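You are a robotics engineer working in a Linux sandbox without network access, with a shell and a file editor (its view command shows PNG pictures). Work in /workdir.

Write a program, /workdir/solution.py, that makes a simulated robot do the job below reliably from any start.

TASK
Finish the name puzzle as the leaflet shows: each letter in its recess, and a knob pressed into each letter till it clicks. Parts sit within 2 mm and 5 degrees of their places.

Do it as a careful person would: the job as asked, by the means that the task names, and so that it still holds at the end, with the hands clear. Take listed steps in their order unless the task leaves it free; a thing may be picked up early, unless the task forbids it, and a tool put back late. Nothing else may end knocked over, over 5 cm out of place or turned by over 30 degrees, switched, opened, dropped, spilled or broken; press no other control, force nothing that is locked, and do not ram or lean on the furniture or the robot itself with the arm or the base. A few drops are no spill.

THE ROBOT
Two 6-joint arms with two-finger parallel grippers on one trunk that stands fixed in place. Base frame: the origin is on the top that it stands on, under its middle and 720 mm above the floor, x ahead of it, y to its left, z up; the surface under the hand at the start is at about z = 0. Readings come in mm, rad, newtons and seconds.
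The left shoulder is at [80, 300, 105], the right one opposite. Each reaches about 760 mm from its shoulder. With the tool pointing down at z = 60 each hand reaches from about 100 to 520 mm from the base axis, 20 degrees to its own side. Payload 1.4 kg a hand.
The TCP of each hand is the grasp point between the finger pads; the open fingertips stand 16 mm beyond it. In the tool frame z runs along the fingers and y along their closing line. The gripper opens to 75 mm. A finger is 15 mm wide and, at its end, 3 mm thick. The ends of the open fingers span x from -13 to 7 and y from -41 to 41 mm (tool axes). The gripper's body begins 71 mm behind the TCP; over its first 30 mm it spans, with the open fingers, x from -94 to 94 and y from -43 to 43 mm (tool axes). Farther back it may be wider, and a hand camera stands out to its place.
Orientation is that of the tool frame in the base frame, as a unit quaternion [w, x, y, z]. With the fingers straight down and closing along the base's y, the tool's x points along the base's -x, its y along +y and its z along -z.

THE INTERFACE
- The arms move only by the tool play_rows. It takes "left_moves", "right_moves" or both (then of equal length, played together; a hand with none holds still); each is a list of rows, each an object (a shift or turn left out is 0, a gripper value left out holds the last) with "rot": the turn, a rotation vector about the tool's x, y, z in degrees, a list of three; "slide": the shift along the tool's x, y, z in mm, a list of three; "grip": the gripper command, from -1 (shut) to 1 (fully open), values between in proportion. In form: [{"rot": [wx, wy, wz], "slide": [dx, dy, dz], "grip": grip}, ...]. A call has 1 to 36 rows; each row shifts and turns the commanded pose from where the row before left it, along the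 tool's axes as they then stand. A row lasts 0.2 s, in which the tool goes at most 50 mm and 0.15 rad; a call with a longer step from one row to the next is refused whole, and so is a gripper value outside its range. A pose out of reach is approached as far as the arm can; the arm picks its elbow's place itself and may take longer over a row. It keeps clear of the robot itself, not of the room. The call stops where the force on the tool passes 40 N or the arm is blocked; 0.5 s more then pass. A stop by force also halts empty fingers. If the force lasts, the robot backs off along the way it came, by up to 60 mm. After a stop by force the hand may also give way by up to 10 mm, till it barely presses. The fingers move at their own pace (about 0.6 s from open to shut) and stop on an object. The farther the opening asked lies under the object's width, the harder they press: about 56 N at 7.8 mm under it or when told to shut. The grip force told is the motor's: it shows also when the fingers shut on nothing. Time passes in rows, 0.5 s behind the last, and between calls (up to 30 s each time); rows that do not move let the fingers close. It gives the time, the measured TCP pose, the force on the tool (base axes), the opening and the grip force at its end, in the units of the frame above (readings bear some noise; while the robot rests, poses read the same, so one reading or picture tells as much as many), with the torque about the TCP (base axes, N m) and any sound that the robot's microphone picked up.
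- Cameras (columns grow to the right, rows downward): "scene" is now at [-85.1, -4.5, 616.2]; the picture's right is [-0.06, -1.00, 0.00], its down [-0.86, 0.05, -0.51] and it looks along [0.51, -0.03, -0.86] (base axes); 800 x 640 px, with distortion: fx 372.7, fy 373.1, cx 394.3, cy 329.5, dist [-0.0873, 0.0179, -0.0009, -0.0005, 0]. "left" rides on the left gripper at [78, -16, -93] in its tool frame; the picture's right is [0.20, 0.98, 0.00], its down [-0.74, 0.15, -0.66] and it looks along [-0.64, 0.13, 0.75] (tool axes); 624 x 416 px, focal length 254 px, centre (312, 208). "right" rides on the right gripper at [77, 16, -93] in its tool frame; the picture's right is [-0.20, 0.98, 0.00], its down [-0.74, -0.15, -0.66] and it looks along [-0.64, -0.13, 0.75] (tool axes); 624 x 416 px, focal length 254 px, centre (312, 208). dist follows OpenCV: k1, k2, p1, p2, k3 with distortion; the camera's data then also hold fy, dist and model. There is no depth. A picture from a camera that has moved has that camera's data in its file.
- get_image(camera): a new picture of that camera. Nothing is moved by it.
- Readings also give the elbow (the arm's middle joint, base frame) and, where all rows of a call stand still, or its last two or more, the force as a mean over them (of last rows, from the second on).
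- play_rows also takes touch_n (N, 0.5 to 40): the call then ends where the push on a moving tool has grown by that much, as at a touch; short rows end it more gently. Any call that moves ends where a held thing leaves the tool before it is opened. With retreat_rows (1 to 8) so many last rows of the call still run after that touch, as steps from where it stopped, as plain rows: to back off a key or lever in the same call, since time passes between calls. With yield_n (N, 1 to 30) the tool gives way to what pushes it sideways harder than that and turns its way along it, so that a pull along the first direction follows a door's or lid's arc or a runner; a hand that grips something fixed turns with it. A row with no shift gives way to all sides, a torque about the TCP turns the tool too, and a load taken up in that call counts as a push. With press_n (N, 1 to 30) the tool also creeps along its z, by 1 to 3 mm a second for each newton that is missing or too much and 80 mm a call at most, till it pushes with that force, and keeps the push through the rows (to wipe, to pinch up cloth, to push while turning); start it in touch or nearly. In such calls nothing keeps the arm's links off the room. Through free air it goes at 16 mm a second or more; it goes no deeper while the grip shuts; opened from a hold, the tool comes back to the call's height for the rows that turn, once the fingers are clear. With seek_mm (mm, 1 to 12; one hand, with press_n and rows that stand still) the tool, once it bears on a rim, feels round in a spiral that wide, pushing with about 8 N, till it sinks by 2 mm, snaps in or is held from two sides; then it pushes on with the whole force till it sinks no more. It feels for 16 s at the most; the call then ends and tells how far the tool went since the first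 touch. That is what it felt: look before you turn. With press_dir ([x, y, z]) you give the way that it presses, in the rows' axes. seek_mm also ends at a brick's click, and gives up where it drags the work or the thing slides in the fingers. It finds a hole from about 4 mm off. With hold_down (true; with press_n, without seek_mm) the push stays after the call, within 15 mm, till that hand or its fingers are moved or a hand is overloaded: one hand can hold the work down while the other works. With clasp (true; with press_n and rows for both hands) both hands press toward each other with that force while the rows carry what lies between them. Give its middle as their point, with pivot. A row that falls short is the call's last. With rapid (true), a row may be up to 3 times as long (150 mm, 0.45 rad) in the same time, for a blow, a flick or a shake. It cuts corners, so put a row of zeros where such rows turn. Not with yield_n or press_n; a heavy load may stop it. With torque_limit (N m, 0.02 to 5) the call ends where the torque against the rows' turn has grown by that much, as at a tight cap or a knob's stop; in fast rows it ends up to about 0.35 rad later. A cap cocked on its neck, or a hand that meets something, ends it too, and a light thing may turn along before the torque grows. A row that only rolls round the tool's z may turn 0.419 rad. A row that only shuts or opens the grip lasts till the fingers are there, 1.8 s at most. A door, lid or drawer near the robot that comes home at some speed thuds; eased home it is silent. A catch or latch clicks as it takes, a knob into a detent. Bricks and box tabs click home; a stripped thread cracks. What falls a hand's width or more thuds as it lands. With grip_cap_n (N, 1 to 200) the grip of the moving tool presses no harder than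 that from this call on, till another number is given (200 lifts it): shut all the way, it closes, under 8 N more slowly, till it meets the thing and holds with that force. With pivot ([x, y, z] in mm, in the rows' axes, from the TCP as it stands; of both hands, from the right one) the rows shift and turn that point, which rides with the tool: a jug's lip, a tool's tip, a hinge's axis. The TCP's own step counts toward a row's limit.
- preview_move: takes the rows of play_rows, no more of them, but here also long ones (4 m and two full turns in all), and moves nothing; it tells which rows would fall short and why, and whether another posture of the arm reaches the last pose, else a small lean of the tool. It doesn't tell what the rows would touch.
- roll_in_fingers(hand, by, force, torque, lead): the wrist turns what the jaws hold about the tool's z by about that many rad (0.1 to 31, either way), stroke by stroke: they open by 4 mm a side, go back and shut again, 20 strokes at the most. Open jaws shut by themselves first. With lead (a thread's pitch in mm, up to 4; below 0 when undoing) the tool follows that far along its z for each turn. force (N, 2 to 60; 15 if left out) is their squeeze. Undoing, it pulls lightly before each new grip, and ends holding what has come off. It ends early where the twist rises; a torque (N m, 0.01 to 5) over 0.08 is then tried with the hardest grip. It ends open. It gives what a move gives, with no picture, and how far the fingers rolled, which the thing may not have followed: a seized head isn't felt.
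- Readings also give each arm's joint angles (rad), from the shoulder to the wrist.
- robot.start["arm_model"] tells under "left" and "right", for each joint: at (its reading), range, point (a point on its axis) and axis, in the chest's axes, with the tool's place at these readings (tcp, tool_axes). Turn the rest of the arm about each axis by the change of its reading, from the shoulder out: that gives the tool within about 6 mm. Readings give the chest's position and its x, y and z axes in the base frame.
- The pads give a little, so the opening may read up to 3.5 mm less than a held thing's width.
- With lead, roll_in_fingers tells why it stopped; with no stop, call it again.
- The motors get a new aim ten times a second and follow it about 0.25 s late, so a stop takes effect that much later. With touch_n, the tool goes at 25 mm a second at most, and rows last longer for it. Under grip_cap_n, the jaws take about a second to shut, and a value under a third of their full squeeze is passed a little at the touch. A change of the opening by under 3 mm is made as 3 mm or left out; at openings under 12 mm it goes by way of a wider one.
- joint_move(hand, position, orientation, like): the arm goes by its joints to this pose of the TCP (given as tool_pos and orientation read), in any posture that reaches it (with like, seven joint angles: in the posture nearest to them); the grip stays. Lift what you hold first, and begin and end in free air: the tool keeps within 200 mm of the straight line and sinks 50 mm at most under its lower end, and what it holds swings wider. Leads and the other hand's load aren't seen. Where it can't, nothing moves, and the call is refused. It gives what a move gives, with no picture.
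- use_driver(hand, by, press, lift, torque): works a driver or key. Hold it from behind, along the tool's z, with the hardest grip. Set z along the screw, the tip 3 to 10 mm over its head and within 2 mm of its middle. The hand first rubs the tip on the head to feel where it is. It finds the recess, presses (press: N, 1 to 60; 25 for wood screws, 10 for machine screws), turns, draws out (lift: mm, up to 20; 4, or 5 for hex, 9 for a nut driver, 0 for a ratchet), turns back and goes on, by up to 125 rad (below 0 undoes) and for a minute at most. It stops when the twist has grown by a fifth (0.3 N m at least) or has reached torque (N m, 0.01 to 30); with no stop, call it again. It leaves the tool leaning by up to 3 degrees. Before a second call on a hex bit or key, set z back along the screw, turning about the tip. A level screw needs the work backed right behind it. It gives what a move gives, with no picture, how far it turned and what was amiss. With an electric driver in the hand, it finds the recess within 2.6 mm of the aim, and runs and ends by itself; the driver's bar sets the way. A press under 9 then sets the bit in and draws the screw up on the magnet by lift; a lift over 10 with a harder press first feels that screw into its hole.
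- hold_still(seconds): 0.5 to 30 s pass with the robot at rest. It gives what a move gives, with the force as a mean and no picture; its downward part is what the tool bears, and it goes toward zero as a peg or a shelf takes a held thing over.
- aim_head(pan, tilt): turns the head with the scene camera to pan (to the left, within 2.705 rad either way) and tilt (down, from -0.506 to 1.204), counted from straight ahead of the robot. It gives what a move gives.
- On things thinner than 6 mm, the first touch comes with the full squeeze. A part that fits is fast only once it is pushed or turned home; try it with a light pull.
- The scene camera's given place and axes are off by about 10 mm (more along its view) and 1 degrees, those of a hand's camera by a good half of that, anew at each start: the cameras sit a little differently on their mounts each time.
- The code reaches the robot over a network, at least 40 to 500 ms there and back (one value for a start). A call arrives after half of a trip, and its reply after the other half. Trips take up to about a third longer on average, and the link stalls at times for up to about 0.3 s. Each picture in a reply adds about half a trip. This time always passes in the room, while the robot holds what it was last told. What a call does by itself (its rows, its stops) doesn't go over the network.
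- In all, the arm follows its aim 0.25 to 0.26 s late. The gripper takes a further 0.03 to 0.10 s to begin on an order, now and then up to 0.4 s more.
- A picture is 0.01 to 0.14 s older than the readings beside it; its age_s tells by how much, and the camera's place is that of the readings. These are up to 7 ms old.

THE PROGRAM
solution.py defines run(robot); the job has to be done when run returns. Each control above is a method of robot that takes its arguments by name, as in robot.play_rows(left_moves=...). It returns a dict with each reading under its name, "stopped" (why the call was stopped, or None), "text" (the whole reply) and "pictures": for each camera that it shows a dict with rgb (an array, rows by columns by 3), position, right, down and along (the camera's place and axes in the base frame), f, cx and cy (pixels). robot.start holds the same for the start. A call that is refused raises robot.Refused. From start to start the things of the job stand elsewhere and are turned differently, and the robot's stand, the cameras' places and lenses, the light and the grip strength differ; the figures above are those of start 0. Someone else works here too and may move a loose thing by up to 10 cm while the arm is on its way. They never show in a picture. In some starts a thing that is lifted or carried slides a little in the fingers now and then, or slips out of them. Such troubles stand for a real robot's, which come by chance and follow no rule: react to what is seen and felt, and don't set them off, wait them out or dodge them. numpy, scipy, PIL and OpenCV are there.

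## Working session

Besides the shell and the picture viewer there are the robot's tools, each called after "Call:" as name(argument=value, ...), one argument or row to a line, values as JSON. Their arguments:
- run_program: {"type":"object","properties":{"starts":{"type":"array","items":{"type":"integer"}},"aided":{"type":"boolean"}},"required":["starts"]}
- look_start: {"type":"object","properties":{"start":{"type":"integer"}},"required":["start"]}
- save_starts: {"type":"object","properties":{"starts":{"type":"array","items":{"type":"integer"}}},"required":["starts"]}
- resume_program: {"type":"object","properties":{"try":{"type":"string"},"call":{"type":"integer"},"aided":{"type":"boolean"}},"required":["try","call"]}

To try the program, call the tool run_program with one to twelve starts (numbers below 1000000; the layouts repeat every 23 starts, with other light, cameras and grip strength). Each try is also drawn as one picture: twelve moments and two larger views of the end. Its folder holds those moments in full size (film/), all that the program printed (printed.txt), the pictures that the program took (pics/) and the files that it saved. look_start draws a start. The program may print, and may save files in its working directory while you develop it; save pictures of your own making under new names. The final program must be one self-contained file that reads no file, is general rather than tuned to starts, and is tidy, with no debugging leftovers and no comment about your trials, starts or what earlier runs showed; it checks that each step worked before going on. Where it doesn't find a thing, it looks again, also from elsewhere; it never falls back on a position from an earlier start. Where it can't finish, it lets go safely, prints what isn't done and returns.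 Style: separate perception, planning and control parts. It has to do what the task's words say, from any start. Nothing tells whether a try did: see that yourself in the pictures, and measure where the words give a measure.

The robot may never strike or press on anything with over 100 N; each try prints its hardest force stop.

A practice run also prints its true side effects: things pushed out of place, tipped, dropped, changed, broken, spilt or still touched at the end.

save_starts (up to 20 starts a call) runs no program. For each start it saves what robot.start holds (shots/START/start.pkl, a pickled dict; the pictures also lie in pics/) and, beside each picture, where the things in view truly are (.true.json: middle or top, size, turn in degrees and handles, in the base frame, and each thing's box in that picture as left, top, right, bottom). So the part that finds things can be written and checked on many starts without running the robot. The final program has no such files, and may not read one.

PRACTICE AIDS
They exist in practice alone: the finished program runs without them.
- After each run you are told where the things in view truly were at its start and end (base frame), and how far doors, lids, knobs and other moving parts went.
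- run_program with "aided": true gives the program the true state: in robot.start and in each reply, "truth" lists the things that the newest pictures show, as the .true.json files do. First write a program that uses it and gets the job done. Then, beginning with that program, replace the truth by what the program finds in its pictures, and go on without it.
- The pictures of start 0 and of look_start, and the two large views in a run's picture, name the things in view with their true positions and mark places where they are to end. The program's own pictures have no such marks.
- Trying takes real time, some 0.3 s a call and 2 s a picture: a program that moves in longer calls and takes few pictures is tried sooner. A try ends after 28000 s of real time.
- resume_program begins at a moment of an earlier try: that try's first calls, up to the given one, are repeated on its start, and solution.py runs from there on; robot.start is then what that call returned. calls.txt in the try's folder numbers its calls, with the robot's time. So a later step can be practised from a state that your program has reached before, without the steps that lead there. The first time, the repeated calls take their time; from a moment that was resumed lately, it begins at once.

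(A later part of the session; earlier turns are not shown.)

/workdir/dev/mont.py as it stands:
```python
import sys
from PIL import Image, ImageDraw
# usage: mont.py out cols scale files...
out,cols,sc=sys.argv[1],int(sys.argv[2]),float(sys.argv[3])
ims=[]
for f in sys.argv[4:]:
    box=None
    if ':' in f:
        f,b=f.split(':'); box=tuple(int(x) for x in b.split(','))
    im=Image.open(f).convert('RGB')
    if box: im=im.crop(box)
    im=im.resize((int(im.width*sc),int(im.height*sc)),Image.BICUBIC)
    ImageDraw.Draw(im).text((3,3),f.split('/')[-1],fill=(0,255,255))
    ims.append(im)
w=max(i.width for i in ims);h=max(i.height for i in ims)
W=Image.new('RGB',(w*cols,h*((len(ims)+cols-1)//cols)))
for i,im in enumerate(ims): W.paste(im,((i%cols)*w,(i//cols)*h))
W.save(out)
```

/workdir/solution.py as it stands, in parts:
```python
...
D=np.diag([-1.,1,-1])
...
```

View /workdir/dev/m1.png

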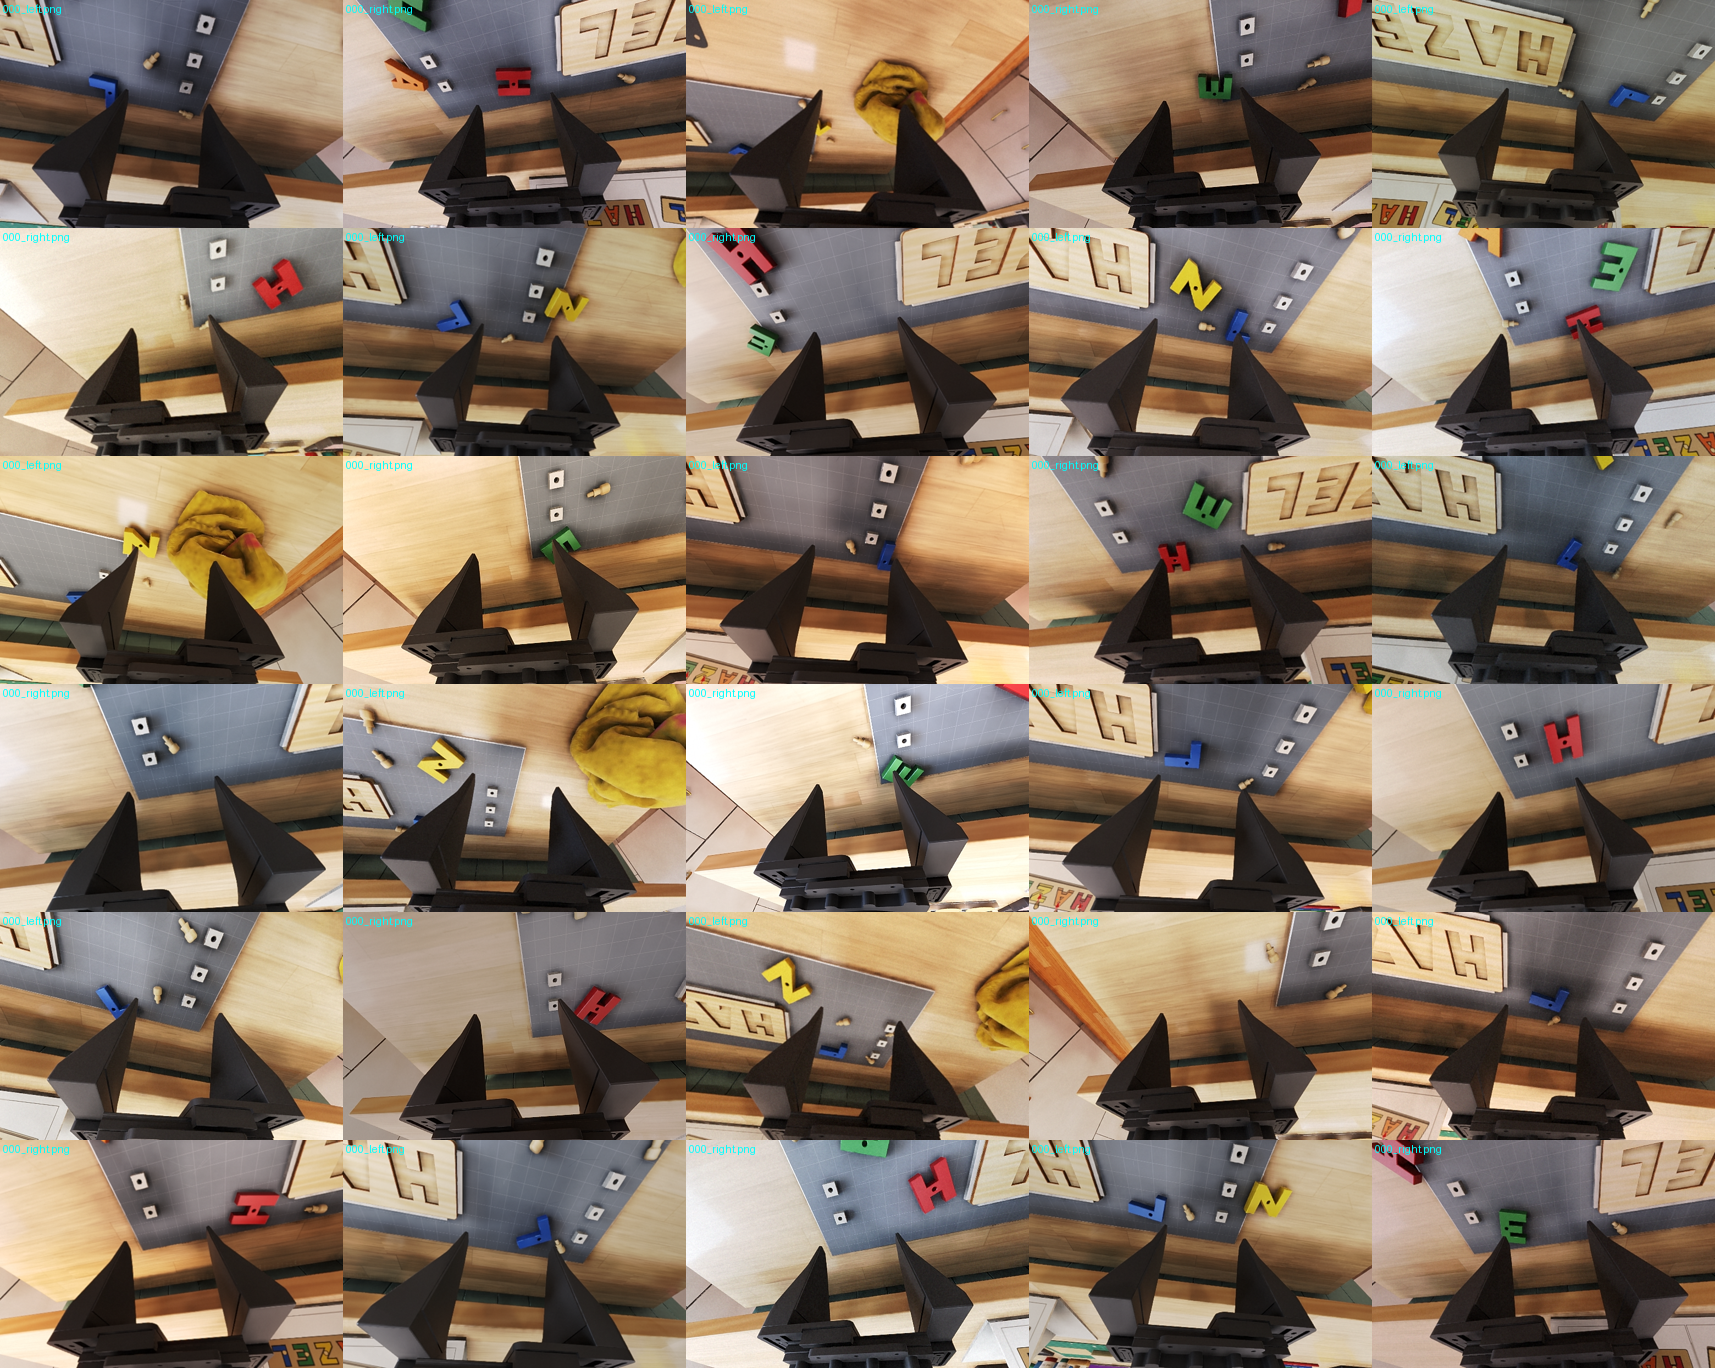

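```bash
cd /workdir; cat > dev/xlib.py <<'E'
import numpy as np, pickle, time
from scipy.spatial.transform import Rotation as Rot
np.set_printoptions(precision=2,suppress=True,linewidth=160)
def rot(v): return Rot.from_rotvec(v).as_matrix()
def rv(R): return Rot.from_matrix(R).as_rotvec()
def T(R=np.eye(3),p=(0,0,0)):
    M=np.eye(4); M[:3,:3]=R; M[:3,3]=p; return M
inv=np.linalg.inv
DOWN=np.diag([-1.,1,-1])
def tool(p,yaw=0,tilt=0):
    # tilt>0: camera side up
    return T(rot([0,0,np.radians(yaw)])@DOWN@rot([0,np.radians(tilt),0]),p)
def meas(r,h):
    q=r[h+'_orientation']; return T(Rot.from_quat([q[1],q[2],q[3],q[0]]).as_matrix(),r[h+'_tool_pos'])
class X:
    def __init__(s,robot):
        s.r=robot; s.last=robot.start; s.cmd={h:meas(robot.start,h) for h in ('left','right')}; s.log=[]
    def jm(s,h,G):
        q=Rot.from_matrix(G[:3,:3]).as_quat()
        s.last=s.r.joint_move(hand=h,position=list(map(float,G[:3,3])),orientation=[float(q[3]),*map(float,q[:3])]); s.cmd[h]=G.copy(); return s.last
    def rows(s,h,Gs,step=30,grip=None):
        rows=[]
        for G in Gs:
            A=s.cmd[h]; w=rv(A[:3,:3].T@G[:3,:3]); d=G[:3,3]-A[:3,3]
            n=max(1,int(np.ceil(max(np.linalg.norm(d)/step,np.linalg.norm(w)/0.12))))
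            P=A
            for i in range(1,n+1):
                N=T(A[:3,:3]@rot(w*i/n),A[:3,3]+d*i/n); D=inv(P)@N; P=N
                rows.append({'slide':D[:3,3].tolist(),'rot':np.degrees(rv(D[:3,:3])).tolist()})
            s.cmd[h]=G.copy()
        if grip is not None: rows[0]['grip']=grip
        return rows
    def go(s,h,*Gs,step=30,grip=None,still=0,**kw):
        rows=s.rows(h,Gs,step,grip)+[{}]*still
        for i in range(0,len(rows),36):
            s.last=s.r.play_rows(**{h+'_moves':rows[i:i+36]},**kw)
            if s.last['stopped']: print('STOP',s.last['stopped']); break
        return s.last
    def err(s,h):
        M=meas(s.last,h); G=s.cmd[h]
        return np.r_[M[:3,3]-G[:3,3],np.degrees(rv(M[:3,:3]@G[:3,:3].T))]
    def pic(s,c,tag):
        r=s.r.get_image(camera=c)
        s.log.append(dict(tag=tag,cam=c,pic=r['pictures'][c],read={k:v for k,v in s.last.items() if k not in('pictures','text')},cmd={h:s.cmd[h].copy() for h in s.cmd},truth=r.get('truth')))
        return r['pictures'][c]
    def save(s): pickle.dump(s.log,open('log.pkl','wb'))
E
cat > dev/e1.py <<'E'
def run(robot):
    x=X(robot)
    def view(h,p,yaw,tilt,tag,up=110):
        A=x.cmd[h].copy(); A[2,3]=max(A[2,3],up); G=tool(p,yaw,tilt); B=G.copy(); B[2,3]=max(B[2,3],up)
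        r=x.go(h,A,B,G,still=2); print(tag,x.err(h),r[h+'_joint angles']); x.pic(h,tag)
    try:
        x.jm('right',tool([280,-300,130])); x.jm('left',tool([250,330,130]))
        print(tool([0,0,0],0,30))
        for y in (-180,-110,-40): view('right',[335,y,75],0,0,f'base{y}')
        view('right',[300,-50,130],0,0,'basefar')
        for y in (-150,-50): view('right',[290,y,70],80,30,f'baseT{y}')
        view('right',[290,-200,70],-80,25,'baseU')
        for yaw,tilt in ((0,0),(80,25),(-80,25)):
            view('right',[329,-357,55],yaw,tilt,f'H{yaw}')
        for yaw,tilt in ((0,0),(80,25),(-80,25)):
            view('right',[200,-249,55],yaw,tilt,f'A{yaw}')
        for yaw,tilt in ((0,0),(80,25),(-80,25)):
            view('right',[170,-333,60],yaw,tilt,f'E{yaw}')
        x.go('right',tool([200,-333,130]),tool([250,-350,150]))
        for yaw,tilt in ((0,0),(80,25),(-80,25)):
            view('left',[220,195,55],yaw,tilt,f'Z{yaw}')
        for yaw,tilt in ((0,0),(80,25),(-80,25)):
            view('left',[345,216,55],yaw,tilt,f'L{yaw}')
        for yaw,tilt in ((0,0),(60,25),(-60,25),(25,0)):
            view('left',[255,290,35],yaw,tilt,f'knob{yaw}')
        for y in (90,20): view('left',[335,y,75],0,0,f'baseL{y}')
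        view('left',[290,50,70],-80,30,'baseLT')
        # the gripper from the side
        x.go('left',tool([250,200,150]))
        x.go('right',tool([250,-60,150]))
        x.go('left',tool([250,130,190],-90,-30)); x.pic('left','grip_side'); x.pic('scene','both')
        x.go('right',tool([250,-60,150],90)); x.pic('left','grip_back')
        x.go('right',tool([250,-60,150],-90)); x.pic('left','grip_front')
        for g in (0.5,0,-0.5,-1):
            r=x.go('right',tool([250,-60,150],0),grip=g,still=4); print(g,r['right_gripper_width']); x.pic('right',f'open{g}')
        x.pic('left','grip_side_shut')
    finally: x.save()
E
cat dev/xlib.py dev/e1.py > solution.py; python3 -c "
import sys; sys.path.insert(0,'dev')
from xlib import *
print(tool([0,0,0],0,30)@[78,0,-93,1])"
```

```text
[-21.05   0.   119.54   1.  ]
```

Call:
run_program(
  starts=[11],
)

```text
start 11: the program ran to its end; ended at 79 s after 79 calls; force stops 0; side effects: none; picture: runs/005_start11/film.png
truly, at the start (base frame, mm): puzzle letter middle [329.0, -357.0, 14.0], turned -120.0 degrees; puzzle letter middle [190.0, -249.0, 14.0], turned 74.0 degrees; puzzle letter middle [211.0, 195.0, 14.0], turned -35.0 degrees; puzzle letter middle [151.0, -333.0, 13.0], turned 2.0 degrees; puzzle letter middle [366.0, 216.0, 14.0], turned 127.0 degrees; puzzle knob middle [340.0, 275.0, 12.0], turned 72.0 degrees; puzzle knob middle [245.0, 290.0, 12.0], turned -65.0 degrees; puzzle knob middle [142.0, 189.0, 8.0], turned 152.0 degrees; puzzle knob middle [187.0, -397.0, 12.0], turned -117.0 degrees; puzzle knob middle [178.0, -465.0, 12.0], turned -95.0 degrees; yellow t-shirt middle [140.0, 540.0, 32.0], its own corners (two of the hem, then the upper outer ends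) [[144.0, 461.0, 1.0], [141.0, 533.0, 1.0], [244.0, 579.0, 1.0], [65.0, 479.0, 1.0]], the middle of its top edge [165.0, 634.0, 2.0], 21% lying open; name puzzle base middle [295.0, -50.0, 12.0], turned -90.0 degrees; project board middle [275.0, -50.0, 8.0], turned -90.0 degrees; leaflet middle [523.0, 1.0, 273.0], turned -89.0 degrees; dish of teal paint middle [710.0, 340.0, 148.0], turned 90.0 degrees; foam dauber middle [700.0, 430.0, 190.0], turned 90.0 degrees
truly, at the end (base frame, mm): puzzle letter middle [190.0, -249.0, 14.0], turned 74.0 degrees; puzzle letter middle [211.0, 195.0, 14.0], turned -35.0 degrees; puzzle letter middle [151.0, -333.0, 13.0], turned 2.0 degrees; puzzle letter middle [366.0, 216.0, 14.0], turned 127.0 degrees; puzzle knob middle [340.0, 275.0, 12.0], turned 72.0 degrees; puzzle knob middle [245.0, 290.0, 12.0], turned -65.0 degrees; puzzle knob middle [187.0, -397.0, 12.0], turned -117.0 degrees; puzzle knob middle [178.0, -465.0, 12.0], turned -95.0 degrees; project board middle [275.0, -50.0, 8.0], turned -90.0 degrees; name puzzle base middle [295.0, -50.0, 12.0], turned -90.0 degrees; leaflet middle [523.0, 1.0, 273.0], turned -89.0 degrees; yellow t-shirt middle [140.0, 540.0, 32.0], its own corners (two of the hem, then the upper outer ends) [[144.0, 461.0, 1.0], [141.0, 533.0, 1.0], [244.0, 579.0, 1.0], [65.0, 479.0, 1.0]], the middle of its top edge [165.0, 634.0, 2.0], 21% lying open
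31, 0.0, 1.295, 1.41, 1.559, 0.71]
baseT-150 [  7.6   78.    55.6   17.5  -19.32 -60.83] [0.716, 0.483, 0.0, 1.241, 1.522, 1.581, 0.415]
baseT-50 [  6.8  -22.1   55.8   17.32 -19.33 -60.92] [0.717, 0.483, 0.0, 1.241, 1.524, 1.581, 0.415]
baseU [  5.3  126.    54.1  -14.22 -16.6   96.95] [0.716, 0.482, 0.0, 1.251, 1.525, 1.58, 0.414]
H0 [-34.2  283.4   69.2   -4.03   5.41  17.38] [0.717, 0.482, 0.0, 1.251, 1.525, 1.58, 0.415]
H80 [-35.   282.3   69.6   12.56 -15.61 -61.27] [0.717, 0.482, 0.0, 1.251, 1.529, 1.58, 0.415]
H-80 [-37.3  281.6   72.9  -14.35 -16.84  97.15] [0.721, 0.466, 0.0, 1.26, 1.529, 1.581, 0.415]
A0 [ 91.2  174.    73.8   -3.91   5.18  17.49] [0.723, 0.464, 0.0, 1.26, 1.531, 1.581, 0.415]
A80 [ 91.   173.6   75.    13.43 -15.8  -60.97] [0.721, 0.457, 0.0, 1.262, 1.531, 1.58, 0.412]
A-80 [ 90.2  173.3   76.8  -14.35 -17.52  97.26] [0.723, 0.45, 0.0, 1.264, 1.531, 1.58, 0.412]
E0 [118.1  255.6   74.5   -3.45   4.6   17.83] [0.723, 0.436, 0.0, 1.274, 1.531, 1.58, 0.412]
E80 [118.   255.5   74.5   13.94 -15.99 -60.87] [0.723, 0.436, 0.0, 1.274, 1.531, 1.58, 0.412]
E-80 [115.1  254.4   77.3  -14.45 -18.28  97.26] [0.726, 0.417, 0.0, 1.286, 1.531, 1.581, 0.417]
Z0 [ 0.6  -1.4   2.9  -1.15 -0.23  0.23] [0.468, -0.133, 0.0, 2.218, 1.044, 1.555, 0.471]
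Z80 [-1.1   1.5   0.4   0.45 -0.31 -0.58] [-0.021, -0.26, 0.0, 2.47, 1.019, 1.152, 1.346]
Z-80 [ 7.1  -4.9  48.1  -3.27 -1.37 74.2 ] [0.408, 0.206, 0.0, 1.819, 1.478, 1.435, 0.278]
L0 [-117.8   -25.9    48.1    -0.23   22.04   -6.  ] [0.408, 0.206, 0.0, 1.819, 1.478, 1.435, 0.278]
L80 [-117.8   -25.9    48.1     0.8    -3.55  -85.75] [0.408, 0.206, 0.0, 1.819, 1.478, 1.435, 0.278]
L-80 [-117.7   -26.     48.1    -3.27   -1.37   74.2 ] [0.408, 0.206, 0.0, 1.817, 1.478, 1.435, 0.278]
knob0 [-27.7  -99.8   68.2   -0.23  22.04  -6.11] [0.408, 0.206, 0.0, 1.817, 1.48, 1.436, 0.276]
knob60 [-27.6  -99.9   68.4    0.17  -3.49 -65.75] [0.408, 0.206, 0.0, 1.817, 1.48, 1.436, 0.278]
knob-60 [-27.6  -99.9   68.4   -2.89  -1.86  54.21] [0.408, 0.206, 0.0, 1.817, 1.48, 1.436, 0.278]
knob25 [-27.5  -99.9   68.4   -5.03  21.61 -30.69] [0.408, 0.206, 0.0, 1.817, 1.48, 1.436, 0.278]
baseL90 [-107.5   100.1    28.5    -0.23   21.92   -6.  ] [0.408, 0.206, 0.0, 1.817, 1.48, 1.436, 0.278]
baseL20 [-107.5   170.     28.5    -0.23   21.92   -6.  ] [0.408, 0.206, 0.0, 1.817, 1.48, 1.436, 0.278]
baseLT [-61.8  140.4   33.7   -7.    -5.4   74.15] [0.408, 0.206, 0.0, 1.815, 1.48, 1.436, 0.278]
0.5 55.9
0 38.0
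-0.5 19.0
-1 0.0
```

```bash
cd /workdir; d=$(ls -d runs/*/ | tail -1); echo $d; cut -c1-200 $d/printed.txt
```

```text
runs/005_start11/
[[-0.87  0.   -0.5   0.  ]
 [ 0.    1.    0.    0.  ]
 [ 0.5   0.   -0.87  0.  ]
 [ 0.    0.    0.    1.  ]]
base-180 [-0.2   2.4  20.4   1.72 -1.72  0.34] [0.36, 0.236, 0.0, 1.676, 1.194, 1.553, 0.353]
base-110 [ 1.1   2.6  21.6   2.06 -1.37  0.46] [0.534, 0.36, 0.0, 1.51, 1.234, 1.553, 0.529]
base-40 [ 1.1   2.2  22.    1.95 -1.37  0.34] [0.682, 0.522, 0.0, 1.271, 1.307, 1.559, 0.675]
basefar [ 3.8   2.4  -3.9   0.69  0.23  0.34] [0.716, 0.431, 0.0, 1.295, 1.41, 1.559, 0.71]
baseT-150 [  7.6   78.    55.6   17.5  -19.32 -60.83] [0.716, 0.483, 0.0, 1.241, 1.522, 1.581, 0.415]
baseT-50 [  6.8  -22.1   55.8   17.32 -19.33 -60.92] [0.717, 0.483, 0.0, 1.241, 1.524, 1.581, 0.415]
baseU [  5.3  126.    54.1  -14.22 -16.6   96.95] [0.716, 0.482, 0.0, 1.251, 1.525, 1.58, 0.414]
H0 [-34.2  283.4   69.2   -4.03   5.41  17.38] [0.717, 0.482, 0.0, 1.251, 1.525, 1.58, 0.415]
H80 [-35.   282.3   69.6   12.56 -15.61 -61.27] [0.717, 0.482, 0.0, 1.251, 1.529, 1.58, 0.415]
H-80 [-37.3  281.6   72.9  -14.35 -16.84  97.15] [0.721, 0.466, 0.0, 1.26, 1.529, 1.581, 0.415]
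A0 [ 91.2  174.    73.8   -3.91   5.18  17.49] [0.723, 0.464, 0.0, 1.26, 1.531, 1.581, 0.415]
A80 [ 91.   173.6   75.    13.43 -15.8  -60.97] [0.721, 0.457, 0.0, 1.262, 1.531, 1.58, 0.412]
A-80 [ 90.2  173.3   76.8  -14.35 -17.52  97.26] [0.723, 0.45, 0.0, 1.264, 1.531, 1.58, 0.412]
E0 [118.1  255.6   74.5   -3.45   4.6   17.83] [0.723, 0.436, 0.0, 1.274, 1.531, 1.58, 0.412]
E80 [118.   255.5   74.5   13.94 -15.99 -60.87] [0.723, 0.436, 0.0, 1.274, 1.531, 1.58, 0.412]
E-80 [115.1  254.4   77.3  -14.45 -18.28  97.26] [0.726, 0.417, 0.0, 1.286, 1.531, 1.581, 0.417]
Z0 [ 0.6  -1.4   2.9  -1.15 -0.23  0.23] [0.468, -0.133, 0.0, 2.218, 1.044, 1.555, 0.471]
Z80 [-1.1   1.5   0.4   0.45 -0.31 -0.58] [-0.021, -0.26, 0.0, 2.47, 1.019, 1.152, 1.346]
Z-80 [ 7.1  -4.9  48.1  -3.27 -1.37 74.2 ] [0.408, 0.206, 0.0, 1.819, 1.478, 1.435, 0.278]
L0 [-117.8   -25.9    48.1    -0.23   22.04   -6.  ] [0.408, 0.206, 0.0, 1.819, 1.478, 1.435, 0.278]
L80 [-117.8   -25.9    48.1     0.8    -3.55  -85.75] [0.408, 0.206, 0.0, 1.819, 1.478, 1.435, 0.278]
L-80 [-117.7   -26.     48.1    -3.27   -1.37   74.2 ] [0.408, 0.206, 0.0, 1.817, 1.478, 1.435, 0.278]
knob0 [-27.7  -99.8   68.2   -0.23  22.04  -6.11] [0.408, 0.206, 0.0, 1.817, 1.48, 1.436, 0.276]
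knob60 [-27.6  -99.9   68.4    0.17  -3.49 -65.75] [0.408, 0.206, 0.0, 1.817, 1.48, 1.436, 0.278]
knob-60 [-27.6  -99.9   68.4   -2.89  -1.86  54.21] [0.408, 0.206, 0.0, 1.817, 1.48, 1.436, 0.278]
knob25 [-27.5  -99.9   68.4   -5.03  21.61 -30.69] [0.408, 0.206, 0.0, 1.817, 1.48, 1.436, 0.278]
baseL90 [-107.5   100.1    28.5    -0.23   21.92   -6.  ] [0.408, 0.206, 0.0, 1.817, 1.48, 1.436, 0.278]
baseL20 [-107.5   170.     28.5    -0.23   21.92   -6.  ] [0.408, 0.206, 0.0, 1.817, 1.48, 1.436, 0.278]
baseLT [-61.8  140.4   33.7   -7.    -5.4   74.15] [0.408, 0.206, 0.0, 1.815, 1.48, 1.436, 0.278]
0.5 55.9
0 38.0
-0.5 19.0
-1 0.0
```

```bash
cd /workdir; python3 - <<'E'
import pickle
L=pickle.load(open('runs/005_start11/log.pkl','rb'))
base=set(L[0]['read'])
print(base)
for l in L[:22]:
    r=l['read']; h=l['cam']
    print(l['tag'],r['time_s'],r[h+'_tool_pos'],{k:v for k,v in r.items() if not any(k.endswith(e) for e in ['tool_pos','orientation','force','torque','width','angles','elbow','chest position','axes','tilt','time_s'])})
E
head -12 runs/005_start11/calls.txt
```

```text
{'right_wrist_torque', 'right_gripper_width', 'left_contact_force', 'head pan, tilt', 'right_grasp_force', 'left_mean force', 'chest position', 'left_tool_pos', 'right_elbow', 'right_orientation', 'left_joint angles', 'stopped', 'right_tool_pos', "right joints allow a turn about the tool's z of", 'chest axes', 'left_grasp_force', 'right_mean force', 'right_joint angles', 'left_orientation', 'left_gripper_width', 'time_s', 'left_wrist_torque', 'left_elbow', 'right_contact_force'}
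base-180 5.0 [334.8, -177.6, 95.4] {'stopped': None, "right joints allow a turn about the tool's z of": [1.745, -2.443]}
base-110 7.7 [336.1, -107.4, 96.6] {'stopped': None, "right joints allow a turn about the tool's z of": [1.571, -2.618]}
base-40 10.4 [336.1, -37.8, 97.0] {'stopped': None, "right joints allow a turn about the tool's z of": [1.396, -2.793]}
basefar 12.8 [303.8, -47.6, 126.1] {'stopped': None, "right joints allow a turn about the tool's z of": [1.222, -2.967]}
baseT-150 14.7 [297.6, -72.0, 125.6] {'stopped': None, 'right hand out of reach, approached as far as the arm can': 'row 5 (row 5: joint 4 at its end (1 is at the shoulder); short by 8.0 mm and 0.122 rad)', "right joints allow a turn about the tool's z of": [1.571, -2.618]}
baseT-50 15.8 [296.8, -72.1, 125.8] {'stopped': None, 'right hand out of reach, approached as far as the arm can': 'row 1 (row 1: joint 4 at its end (1 is at the shoulder); short by 18.0 mm and 0.0 rad)', "right joints allow a turn about the tool's z of": [1.571, -2.618]}
baseU 17.0 [295.3, -74.0, 124.1] {'stopped': None, 'right hand out of reach, approached as far as the arm can': 'row 1 (row 1: joint 4 at its end (1 is at the shoulder); short by 17.0 mm and 0.0 rad)', "right joints allow a turn about the tool's z of": [1.571, -2.618]}
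H0 18.1 [294.8, -73.6, 124.2] {'stopped': None, 'right hand out of reach, approached as far as the arm can': 'row 1 (row 1: joint 4 at its end (1 is at the shoulder); short by 18.0 mm and 0.0 rad)', "right joints allow a turn about the tool's z of": [1.571, -2.618]}
H80 19.2 [294.0, -74.7, 124.6] {'stopped': None, 'right hand out of reach, approached as far as the arm can': 'row 1 (row 1: joint 4 at its end (1 is at the shoulder); short by 27.0 mm and 0.0 rad)', "right joints allow a turn about the tool's z of": [1.571, -2.618]}
H-80 20.4 [291.7, -75.4, 127.9] {'stopped': None, 'right hand out of reach, approached as far as the arm can': 'row 1 (row 1: joint 4 at its end (1 is at the shoulder); short by 24.0 mm and 0.0 rad)', "right joints allow a turn about the tool's z of": [1.571, -2.618]}
A0 21.5 [291.2, -75.0, 128.8] {'stopped': None, 'right hand out of reach, approached as far as the arm can': 'row 1 (row 1: joint 4 at its end (1 is at the shoulder); short by 27.0 mm and 0.0 rad)', "right joints allow a turn about the tool's z of": [1.571, -2.618]}
A80 22.6 [291.0, -75.4, 130.0] {'stopped': None, 'right hand out of reach, approached as far as the arm can': 'row 1 (row 1: joint 4 at its end (1 is at the shoulder); short by 27.0 mm and 0.0 rad)', "right joints allow a turn about the tool's z of": [1.571, -2.618]}
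A-80 23.8 [290.2, -75.7, 131.8] {'stopped': None, 'right hand out of reach, approached as far as the arm can': 'row 1 (row 1: joint 4 at its end (1 is at the shoulder); short by 24.0 mm and 0.0 rad)', "right joints allow a turn about the tool's z of": [1.571, -2.618]}
E0 24.9 [288.1, -77.4, 134.5] {'stopped': None, 'right hand out of reach, approached as far as the arm can': 'row 1 (row 1: joint 4 at its end (1 is at the shoulder); short by 25.0 mm and 0.0 rad)', "right joints allow a turn about the tool's z of": [1.571, -2.618]}
E80 26.0 [288.0, -77.5, 134.5] {'stopped': None, 'right hand out of reach, approached as far as the arm can': 'row 1 (row 1: joint 4 at its end (1 is at the shoulder); short by 24.0 mm and 0.0 rad)', "right joints allow a turn about the tool's z of": [1.571, -2.618]}
E-80 27.2 [285.1, -78.6, 137.3] {'stopped': None, 'right hand out of reach, approached as far as the arm can': 'row 1 (row 1: joint 4 at its end (1 is at the shoulder); short by 23.0 mm and 0.0 rad)', "right joints allow a turn about the tool's z of": [1.571, -2.618]}
Z0 33.8 [220.6, 193.6, 57.9] {'stopped': None, "left joints allow a turn about the tool's z of": [2.793, -1.571]}
Z80 38.5 [218.9, 196.5, 55.4] {'stopped': None, "left joints allow a turn about the tool's z of": [3.84, -0.524]}
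Z-80 42.7 [227.1, 190.1, 103.1] {'stopped': None, 'left hand out of reach, approached as far as the arm can': 'row 16 (row 16: joint 4 at its end (1 is at the shoulder); short by 2.0 mm and 0.122 rad)', "left joints allow a turn about the tool's z of": [0.698, -0.524]}
L0 43.8 [227.2, 190.1, 103.1] {'stopped': None, 'left hand out of reach, approached as far as the arm can': 'row 1 (row 1: joint 4 at its end (1 is at the shoulder); short by 28.0 mm and 0.0 rad)', "left joints allow a turn about the tool's z of": [0.698, -0.524]}
L80 45.0 [227.2, 190.1, 103.1] {'stopped': None, 'left hand out of reach, approached as far as the arm can': 'row 1 (row 1: joint 4 at its end (1 is at the shoulder); short by 26.0 mm and 0.0 rad)', "left joints allow a turn about the tool's z of": [0.698, -0.524]}
L-80 46.1 [227.3, 190.0, 103.1] {'stopped': None, 'left hand out of reach, approached as far as the arm can': 'row 1 (row 1: joint 4 at its end (1 is at the shoulder); short by 27.0 mm and 0.0 rad)', "left joints allow a turn about the tool's z of": [0.698, -0.524]}
1 1.3 s joint_move
2 2.3 s joint_move
3 5.0 s play_rows
4 5.1 s get_image
5 7.7 s play_rows
6 7.9 s get_image
7 10.4 s play_rows
8 10.6 s get_image
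9 12.8 s play_rows
10 12.9 s get_image
11 14.7 s play_rows
12 14.9 s get_image
```

```bash
cd /workdir; python3 - <<'E'
import pickle
L=pickle.load(open('runs/005_start11/log.pkl','rb'))
for l in L[:5]:
    r=l['read']; h=l['cam']
    print(l['tag'],r[h+'_tool_pos'],r[h+'_mean force'],r[h+'_wrist_torque'])
E
ls runs/005_start11/film; python3 dev/mont.py dev/m1.png 2 1 runs/005_start11/film/00* runs/005_start11/film/01* runs/005_start11/film/02* runs/005_start11/film/07*
```

```text
base-180 [334.8, -177.6, 95.4] [0.03, -1.84, 11.8] [0.61, -0.72, 0.01]
base-110 [336.1, -107.4, 96.6] [0.44, -0.59, 12.66] [0.31, -0.67, -0.06]
base-40 [336.1, -37.8, 97.0] [1.37, 1.43, 10.61] [0.13, -0.56, -0.05]
basefar [303.8, -47.6, 126.1] [3.33, 2.3, 1.53] [0.04, -0.03, 0.05]
00_0s.png
01_5s.png
02_16s.png
03_22s.png
04_27s.png
05_34s.png
06_48s.png
07_54s.png
08_62s.png
09_62s.png
10_74s.png
11_79s.pngTraceback (most recent call last):
  File "<stdin>", line 5, in <module>
KeyError: 'right_mean force'
```

View /workdir/dev/m1.png

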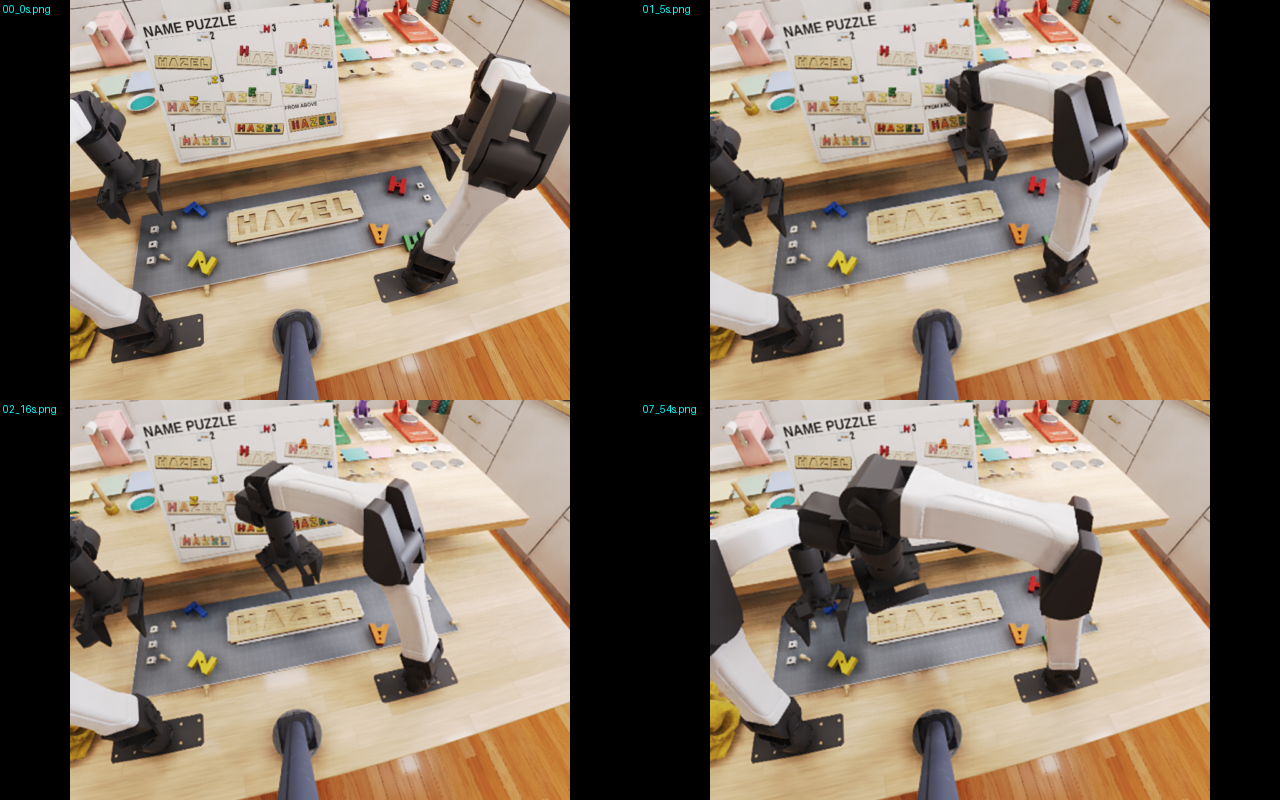

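```bash
cd /workdir; python3 - <<'E'
import pickle,cv2,numpy as np
from PIL import Image
def proj(pic,P):
    P=np.asarray(P,float); d=P-pic['position']; x=d@pic['right']/(d@pic['along']); y=d@pic['down']/(d@pic['along'])
    if 'dist' in pic:
        k1,k2,p1,p2,k3=pic['dist']; r2=x*x+y*y; g=1+k1*r2+k2*r2*r2
        x,y=x*g+2*p1*x*y+p2*(r2+2*x*x),y*g+p1*(r2+2*y*y)+2*p2*x*y
    return pic['cx']+pic['f']*x,pic['cy']+pic.get('fy',pic['f'])*y
out=[]
for s,z in ((11,140),(15,140),(12,140)):
    pic=pickle.load(open(f'shots/{s}/start.pkl','rb'))['pictures']['scene']
    X,Y=np.meshgrid(np.arange(560,330,-1.),np.arange(500,-500,-1.),indexing='ij')
    u,v=proj(pic,np.dstack([X,Y,np.full_like(X,z)]))
    im=cv2.remap(pic['rgb'],u.astype('f4'),v.astype('f4'),cv2.INTER_CUBIC)
    for x in range(340,560,20):
        cv2.line(im,(480,560-x),(500,560-x),(255,0,0)); cv2.putText(im,str(x),(502,564-x),0,0.4,(255,0,0))
    out.append(im)
Image.fromarray(np.vstack(out)).save('dev/m1.png')
E
python3 dev/mont.py dev/m2.png 2 3 runs/005_start11/film/07*:150,30,400,250  runs/005_start11/film/09*:150,30,400,250
```

```text
Traceback (most recent call last):
  File "/workdir/dev/mont.py", line 10, in <module>
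    im=Image.open(f).convert('RGB')
       ~~~~~~~~~~^^^
FileNotFoundError: [Errno 2] No such file or directory: 'runs/005_start11/film/07*'
```

View /workdir/dev/m1.png

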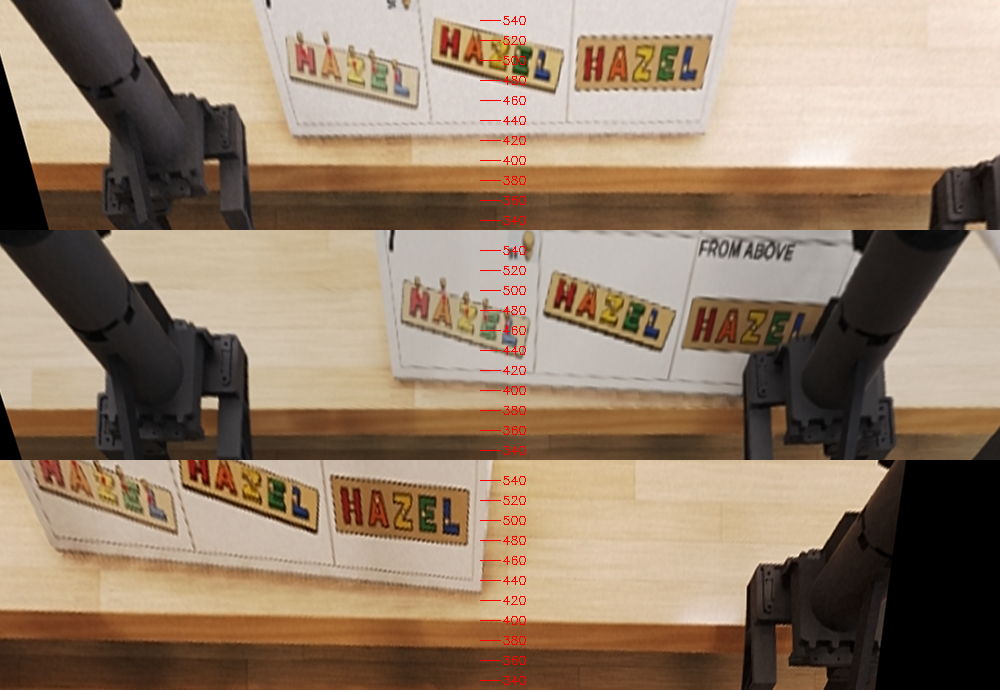

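View /workdir/dev/m2.png

```text
The path /workdir/dev/m2.png does not exist. Please provide a valid path.
```

```bash
cd /workdir; cat >> dev/xlib.py <<'E'
SIDE={'left':1.,'right':-1.}
def Rx(a): c,s=np.cos(a),np.sin(a); return np.array([[1,0,0],[0,c,-s],[0,s,c]])
def Ry(a): c,s=np.cos(a),np.sin(a); return np.array([[c,0,s],[0,1,0],[-s,0,c]])
def Rz(a): c,s=np.cos(a),np.sin(a); return np.array([[c,-s,0],[s,c,0],[0,0,1]])
LO=np.array([-2.5,-1.536,0.035,-1.536,-1.536,-2.059]); HI=np.array([2.5,2.059,3.054,1.536,1.536,2.059])
def fk(h,q):
    b=q[1]+q[2]-np.pi/2; c=b+q[3]-np.pi/2
    w=np.array([20,0,105.])+Ry(q[1])@[0,0,264]+Ry(b)@[245,0,60]+Ry(c)@[0,0,-74]
    R=Rz(q[0])@Ry(c)@Rx(q[4])@Rz(q[5])@DOWN
    return T(R,np.array([60,300*SIDE[h],0])+Rz(q[0])@w+R@[44,0,166.3])
def ik(h,G,margin=0.05):
    R=G[:3,:3]; w=G[:3,3]-R@[44,0,166.3]-[60,300*SIDE[h],0]
    psi=np.arctan2(w[1],w[0]); M=Rz(-psi)@R@DOWN
    d=-np.arcsin(M[1,2]); c=np.arctan2(M[0,2],M[2,2]); e=np.arctan2(M[1,0],M[1,1])
    r=np.hypot(w[0],w[1])-20+74*np.sin(c); z=w[2]-105+74*np.cos(c); L=np.hypot(245,60); D=np.hypot(r,z)
    k=(264**2+D*D-L*L)/(2*264*D)
    if abs(k)>1: return None
    a=np.arctan2(r,z)-np.arccos(k)
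    b=np.arctan2(60,245)-np.arctan2(z-264*np.cos(a),r-264*np.sin(a))
    q=np.array([psi,a,b-a+np.pi/2,c-b+np.pi/2,d,e])
    return q if np.all(q>LO+margin) and np.all(q<HI-margin) else None
def qread(r,h):
    j=r[h+'_joint angles']; s=SIDE[h]; return np.array([-s*j[0],j[1],j[3],j[4],s*(j[5]-np.pi/2),s*j[6]])
def jpath(h,A,B):
    qa,qb=ik(h,A,-1),ik(h,B)
    n=int(np.ceil(max(np.abs(qb-qa).sum()/0.15,np.linalg.norm(A[:3,3]-B[:3,3])/28,1)))
    return [fk(h,qa+(qb-qa)*i/n) for i in range(1,n+1)]
def high(h,G,z):
    for zz in np.arange(z,G[2,3],-5):
        B=G.copy(); B[2,3]=zz
        if ik(h,B) is not None: return B
    return G
def travel(x,h,G,up=100,**kw):
    if ik(h,G) is None: print('UNREACHABLE',G[:3,3]); return None
    A=high(h,x.cmd[h],up); B=high(h,G,up)
    r=x.go(h,A,*jpath(h,A,B),G,still=2,**kw)
    for k in r:
        if 'reach' in k: print(k,r[k])
    return r
E
cat > dev/e1.py <<'E'
VIEWS=[('right',[285,y,70],0,0,f'base{y}') for y in (-180,-110,-40)]+[
 ('right',[280,-50,120],0,0,'basefar'),('right',[290,-150,55],110,20,'baseT1'),('right',[290,-50,55],120,10,'baseT2'),('right',[270,-150,55],-70,20,'baseU')]
VIEWS+=[('right',[300,-357,55],y,t,f'H{y}') for y,t in ((0,0),(90,25),(-100,25))]
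VIEWS+=[('right',[200,-249,55],y,t,f'A{y}') for y,t in ((0,10),(90,25),(-70,25))]
VIEWS+=[('right',[170,-333,60],y,t,f'E{y}') for y,t in ((0,0),(70,15),(-80,15))]
VIEWS+=[('right',[250,-350,120],0,0,'rest')]
VIEWS+=[('left',[220,195,55],y,t,f'Z{y}') for y,t in ((0,0),(60,25),(-110,25))]
VIEWS+=[('left',[x_,216,55],y,t,f'L{y}') for x_,y,t in ((295,0,0),(320,80,20),(320,-110,20))]
VIEWS+=[('left',[255,290,38],y,t,f'knob{y}') for y,t in ((0,0),(60,25),(-60,25),(25,0),(-100,25))]
VIEWS+=[('left',[285,y,70],0,0,f'baseL{y}') for y in (90,20)]+[('left',[290,60,55],-110,20,'baseLT'),('left',[230,330,120],0,0,'rest')]
SHOW=[T(np.array([[1,0,0],[0,0,1],[0,-1,0.]]),[200,30,400]),T(np.array([[0,1,0],[0,0,1],[1,0,0.]]),[200,30,400]),T(np.array([[-1,0,0],[0,0,1],[0,1,0.]]),[200,30,400]),T(np.array([[0,-1,0],[0,0,1],[-1,0,0.]]),[200,30,400])]
def run(robot):
    x=X(robot)
    try:
        x.jm('right',tool([280,-300,130])); x.jm('left',tool([250,330,130]))
        for h,p,yaw,tilt,tag in VIEWS:
            r=travel(x,h,tool(p,yaw,tilt))
            if r: print(tag,x.err(h),r[h+'_contact_force']); x.pic(h,tag)
        for g in (0.5,0,-0.5,-1):
            r=x.go('right',tool([250,-350,120],0),grip=g,still=4); x.pic('right',f'open{g}')
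        robot.aim_head(pan=0,tilt=0.75)
        travel(x,'right',tool([200,-200,200],45,-45),200)
        for i,G in enumerate(SHOW):
            if travel(x,'right',G,0):
                for g in (1,-1):
                    x.go('right',G,grip=g,still=4); x.pic('scene',f'show{i}_{g}')
    finally: x.save()
E
cat dev/xlib.py dev/e1.py > solution.py; python3 -c "
from solution import *
st=pickle.load(open('shots/2/start.pkl','rb'))
for h in SIDE: print(fk(h,qread(st,h))-meas(st,h), ik(h,meas(st,h))-qread(st,h))
for h,p,yaw,tilt,tag in VIEWS:
    if ik(h,tool(p,yaw,tilt)) is None: print(tag)
for G in SHOW: print(ik('right',G))
print(ik('right',tool([200,-200,200],45,-45)))
"
```

```text
[[ 0.   -0.    0.    0.2 ]
 [-0.   -0.   -0.   -0.26]
 [-0.   -0.    0.    0.02]
 [ 0.    0.    0.    0.  ]] [ 0.  0.  0. -0.  0. -0.]
[[-0.   -0.    0.    0.05]
 [-0.   -0.    0.   -0.09]
 [-0.    0.   -0.   -0.1 ]
 [ 0.    0.    0.    0.  ]] [ 0.  0. -0.  0. -0. -0.]
[ 1.04 -0.58  2.09  0.06  0.53  1.57]
None
[ 0.73 -0.37  1.99 -0.05  0.84 -1.57]
[ 0.86 -0.43  1.84  0.16  0.71  0.  ]
[ 0.46 -0.87  2.15  1.1   0.23  0.24]
```

Call:
run_program(
  starts=[11],
)

```text
start 11: the program ran to its end; ended at 202 s after 95 calls; force stops 0; side effects: none; picture: runs/006_start11/film.png
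truly, at the start (base frame, mm): puzzle letter middle [329.0, -357.0, 14.0], turned -120.0 degrees; puzzle letter middle [190.0, -249.0, 14.0], turned 74.0 degrees; puzzle letter middle [211.0, 195.0, 14.0], turned -35.0 degrees; puzzle letter middle [151.0, -333.0, 13.0], turned 2.0 degrees; puzzle letter middle [366.0, 216.0, 14.0], turned 127.0 degrees; puzzle knob middle [340.0, 275.0, 12.0], turned 72.0 degrees; puzzle knob middle [245.0, 290.0, 12.0], turned -65.0 degrees; puzzle knob middle [142.0, 189.0, 8.0], turned 152.0 degrees; puzzle knob middle [187.0, -397.0, 12.0], turned -117.0 degrees; puzzle knob middle [178.0, -465.0, 12.0], turned -95.0 degrees; yellow t-shirt middle [140.0, 540.0, 32.0], its own corners (two of the hem, then the upper outer ends) [[144.0, 461.0, 1.0], [141.0, 533.0, 1.0], [244.0, 579.0, 1.0], [65.0, 479.0, 1.0]], the middle of its top edge [165.0, 634.0, 2.0], 21% lying open; name puzzle base middle [295.0, -50.0, 12.0], turned -90.0 degrees; project board middle [275.0, -50.0, 8.0], turned -90.0 degrees; leaflet middle [523.0, 1.0, 273.0], turned -89.0 degrees; dish of teal paint middle [710.0, 340.0, 148.0], turned 90.0 degrees; foam dauber middle [700.0, 430.0, 190.0], turned 90.0 degrees
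truly, at the end (base frame, mm): puzzle letter middle [190.0, -249.0, 14.0], turned 74.0 degrees; puzzle letter middle [211.0, 195.0, 14.0], turned -35.0 degrees; puzzle letter middle [151.0, -333.0, 13.0], turned 2.0 degrees; puzzle letter middle [366.0, 216.0, 14.0], turned 127.0 degrees; puzzle knob middle [245.0, 290.0, 12.0], turned -65.0 degrees; puzzle knob middle [142.0, 189.0, 8.0], turned 152.0 degrees; puzzle knob middle [187.0, -397.0, 12.0], turned -117.0 degrees; puzzle knob middle [178.0, -465.0, 12.0], turned -95.0 degrees; project board middle [275.0, -50.0, 8.0], turned -90.0 degrees; name puzzle base middle [295.0, -50.0, 12.0], turned -90.0 degrees; leaflet middle [523.0, 1.0, 273.0], turned -89.0 degrees
   0.73 -0.24 -0.87] [-0.7, -0.3, 1.4]
A90 [-1.    0.4   1.6   0.58  0.03 -1.  ] [-0.7, 0.9, 1.2]
A-70 [-0.2  -0.8   2.2  -0.6  -0.46  0.78] [-0.1, 0.3, 1.7]
right hand out of reach, approached as far as the arm can row 15 (row 15: the arm would meet the robot's body; short by 7.0 mm and 0.0 rad)
E0 [ 1.2   0.9  30.3   0.46  0.23 -0.34] [1.5, -0.6, 0.9]
E70 [ 0.2   0.4  29.1   0.73 -0.38 -0.59] [-0.9, 0.4, 1.3]
right hand out of reach, approached as far as the arm can row 1 (row 1: the arm would meet the robot's body; short by 2.0 mm and 0.07 rad)
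E-80 [-11.9   -4.6   63.    -1.62  -1.55 132.06] [-0.7, 0.5, -1.2]
right hand out of reach, approached as far as the arm can row 1 (row 1: joint 4 at its end (1 is at the shoulder); short by 17.0 mm and 0.0 rad)
rest [-90.5   12.6    6.4   -7.13  12.    51.44] [-1.6, -0.3, -0.9]
Z0 [ 0.1  -1.1   4.6  -0.92  0.    0.23] [0.8, 0.7, 0.7]
Z60 [-2.    0.1   3.2   0.64 -0.59 -0.64] [-0.7, -0.6, 1.3]
Z-110 [-0.6  -0.5   3.   -0.68  0.33  0.62] [-0.2, 0.3, 1.4]
L0 [ 0.6   0.3   3.8   0.23 -0.57 -0.8 ] [-0.9, -0.7, 1.3]
L80 [-0.2   1.6   4.    0.57 -0.63 -0.28] [0.1, -0.4, 1.4]
L-110 [-0.4   0.    3.7  -0.81 -0.32  0.57] [0.9, 0.5, 0.9]
knob0 [-0.5   1.9   4.6   0.57 -0.46 -0.69] [0.2, -0.3, 1.3]
knob60 [ 2.8   3.1  22.7   1.54 -2.93 -0.79] [-2.9, -1.8, 6.5]
STOP stopped in row 25 (left hand): the arm was blocked (forearm on something outside); the commanded pose is now the measured one
knob-60 [-0.4  -0.3  27.5  -0.66 -0.74  0.88] [0.6, -0.3, -0.4]
knob25 [ 0.5   1.2  29.3  -0.25 -0.99  0.18] [-0.5, -0.4, 0.5]
knob-100 [-0.9  -2.   28.3  -1.6  -0.9   1.55] [-0.1, -0.6, 1.5]
baseL90 [ 4.    1.5  34.5  -0.34 -1.6   0.46] [-0.5, -0.1, 1.7]
baseL20 [ 5.    1.6  34.9  -0.57 -1.26  0.46] [0.2, -1.0, 0.9]
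baseLT [-2.   -3.1  69.2  -9.6  -6.01 24.79] [0.1, 0.1, -0.5]
left hand out of reach, approached as far as the arm can row 1 (row 1: joint 4 at its end (1 is at the shoulder); short by 20.0 mm and 0.0 rad)
rest [  58.1  -273.1     4.4    14.08    4.02  -83.47] [0.3, 0.6, -0.7]
right hand out of reach, approached as far as the arm can row 1 (row 1: joint 4 at its end (1 is at the shoulder); short by 20.0 mm and 0.0 rad)
UNREACHABLE [200.  30. 400.]
right hand out of reach, approached as far as the arm can row 7 (row 7: the arm would meet the other arm; short by 2.0 mm and 0.07 rad)
right hand out of reach, approached as far as the arm can row 11 (row 11: joint 6 at its end (1 is at the shoulder); short by 1.0 mm and 0.087 rad)
```

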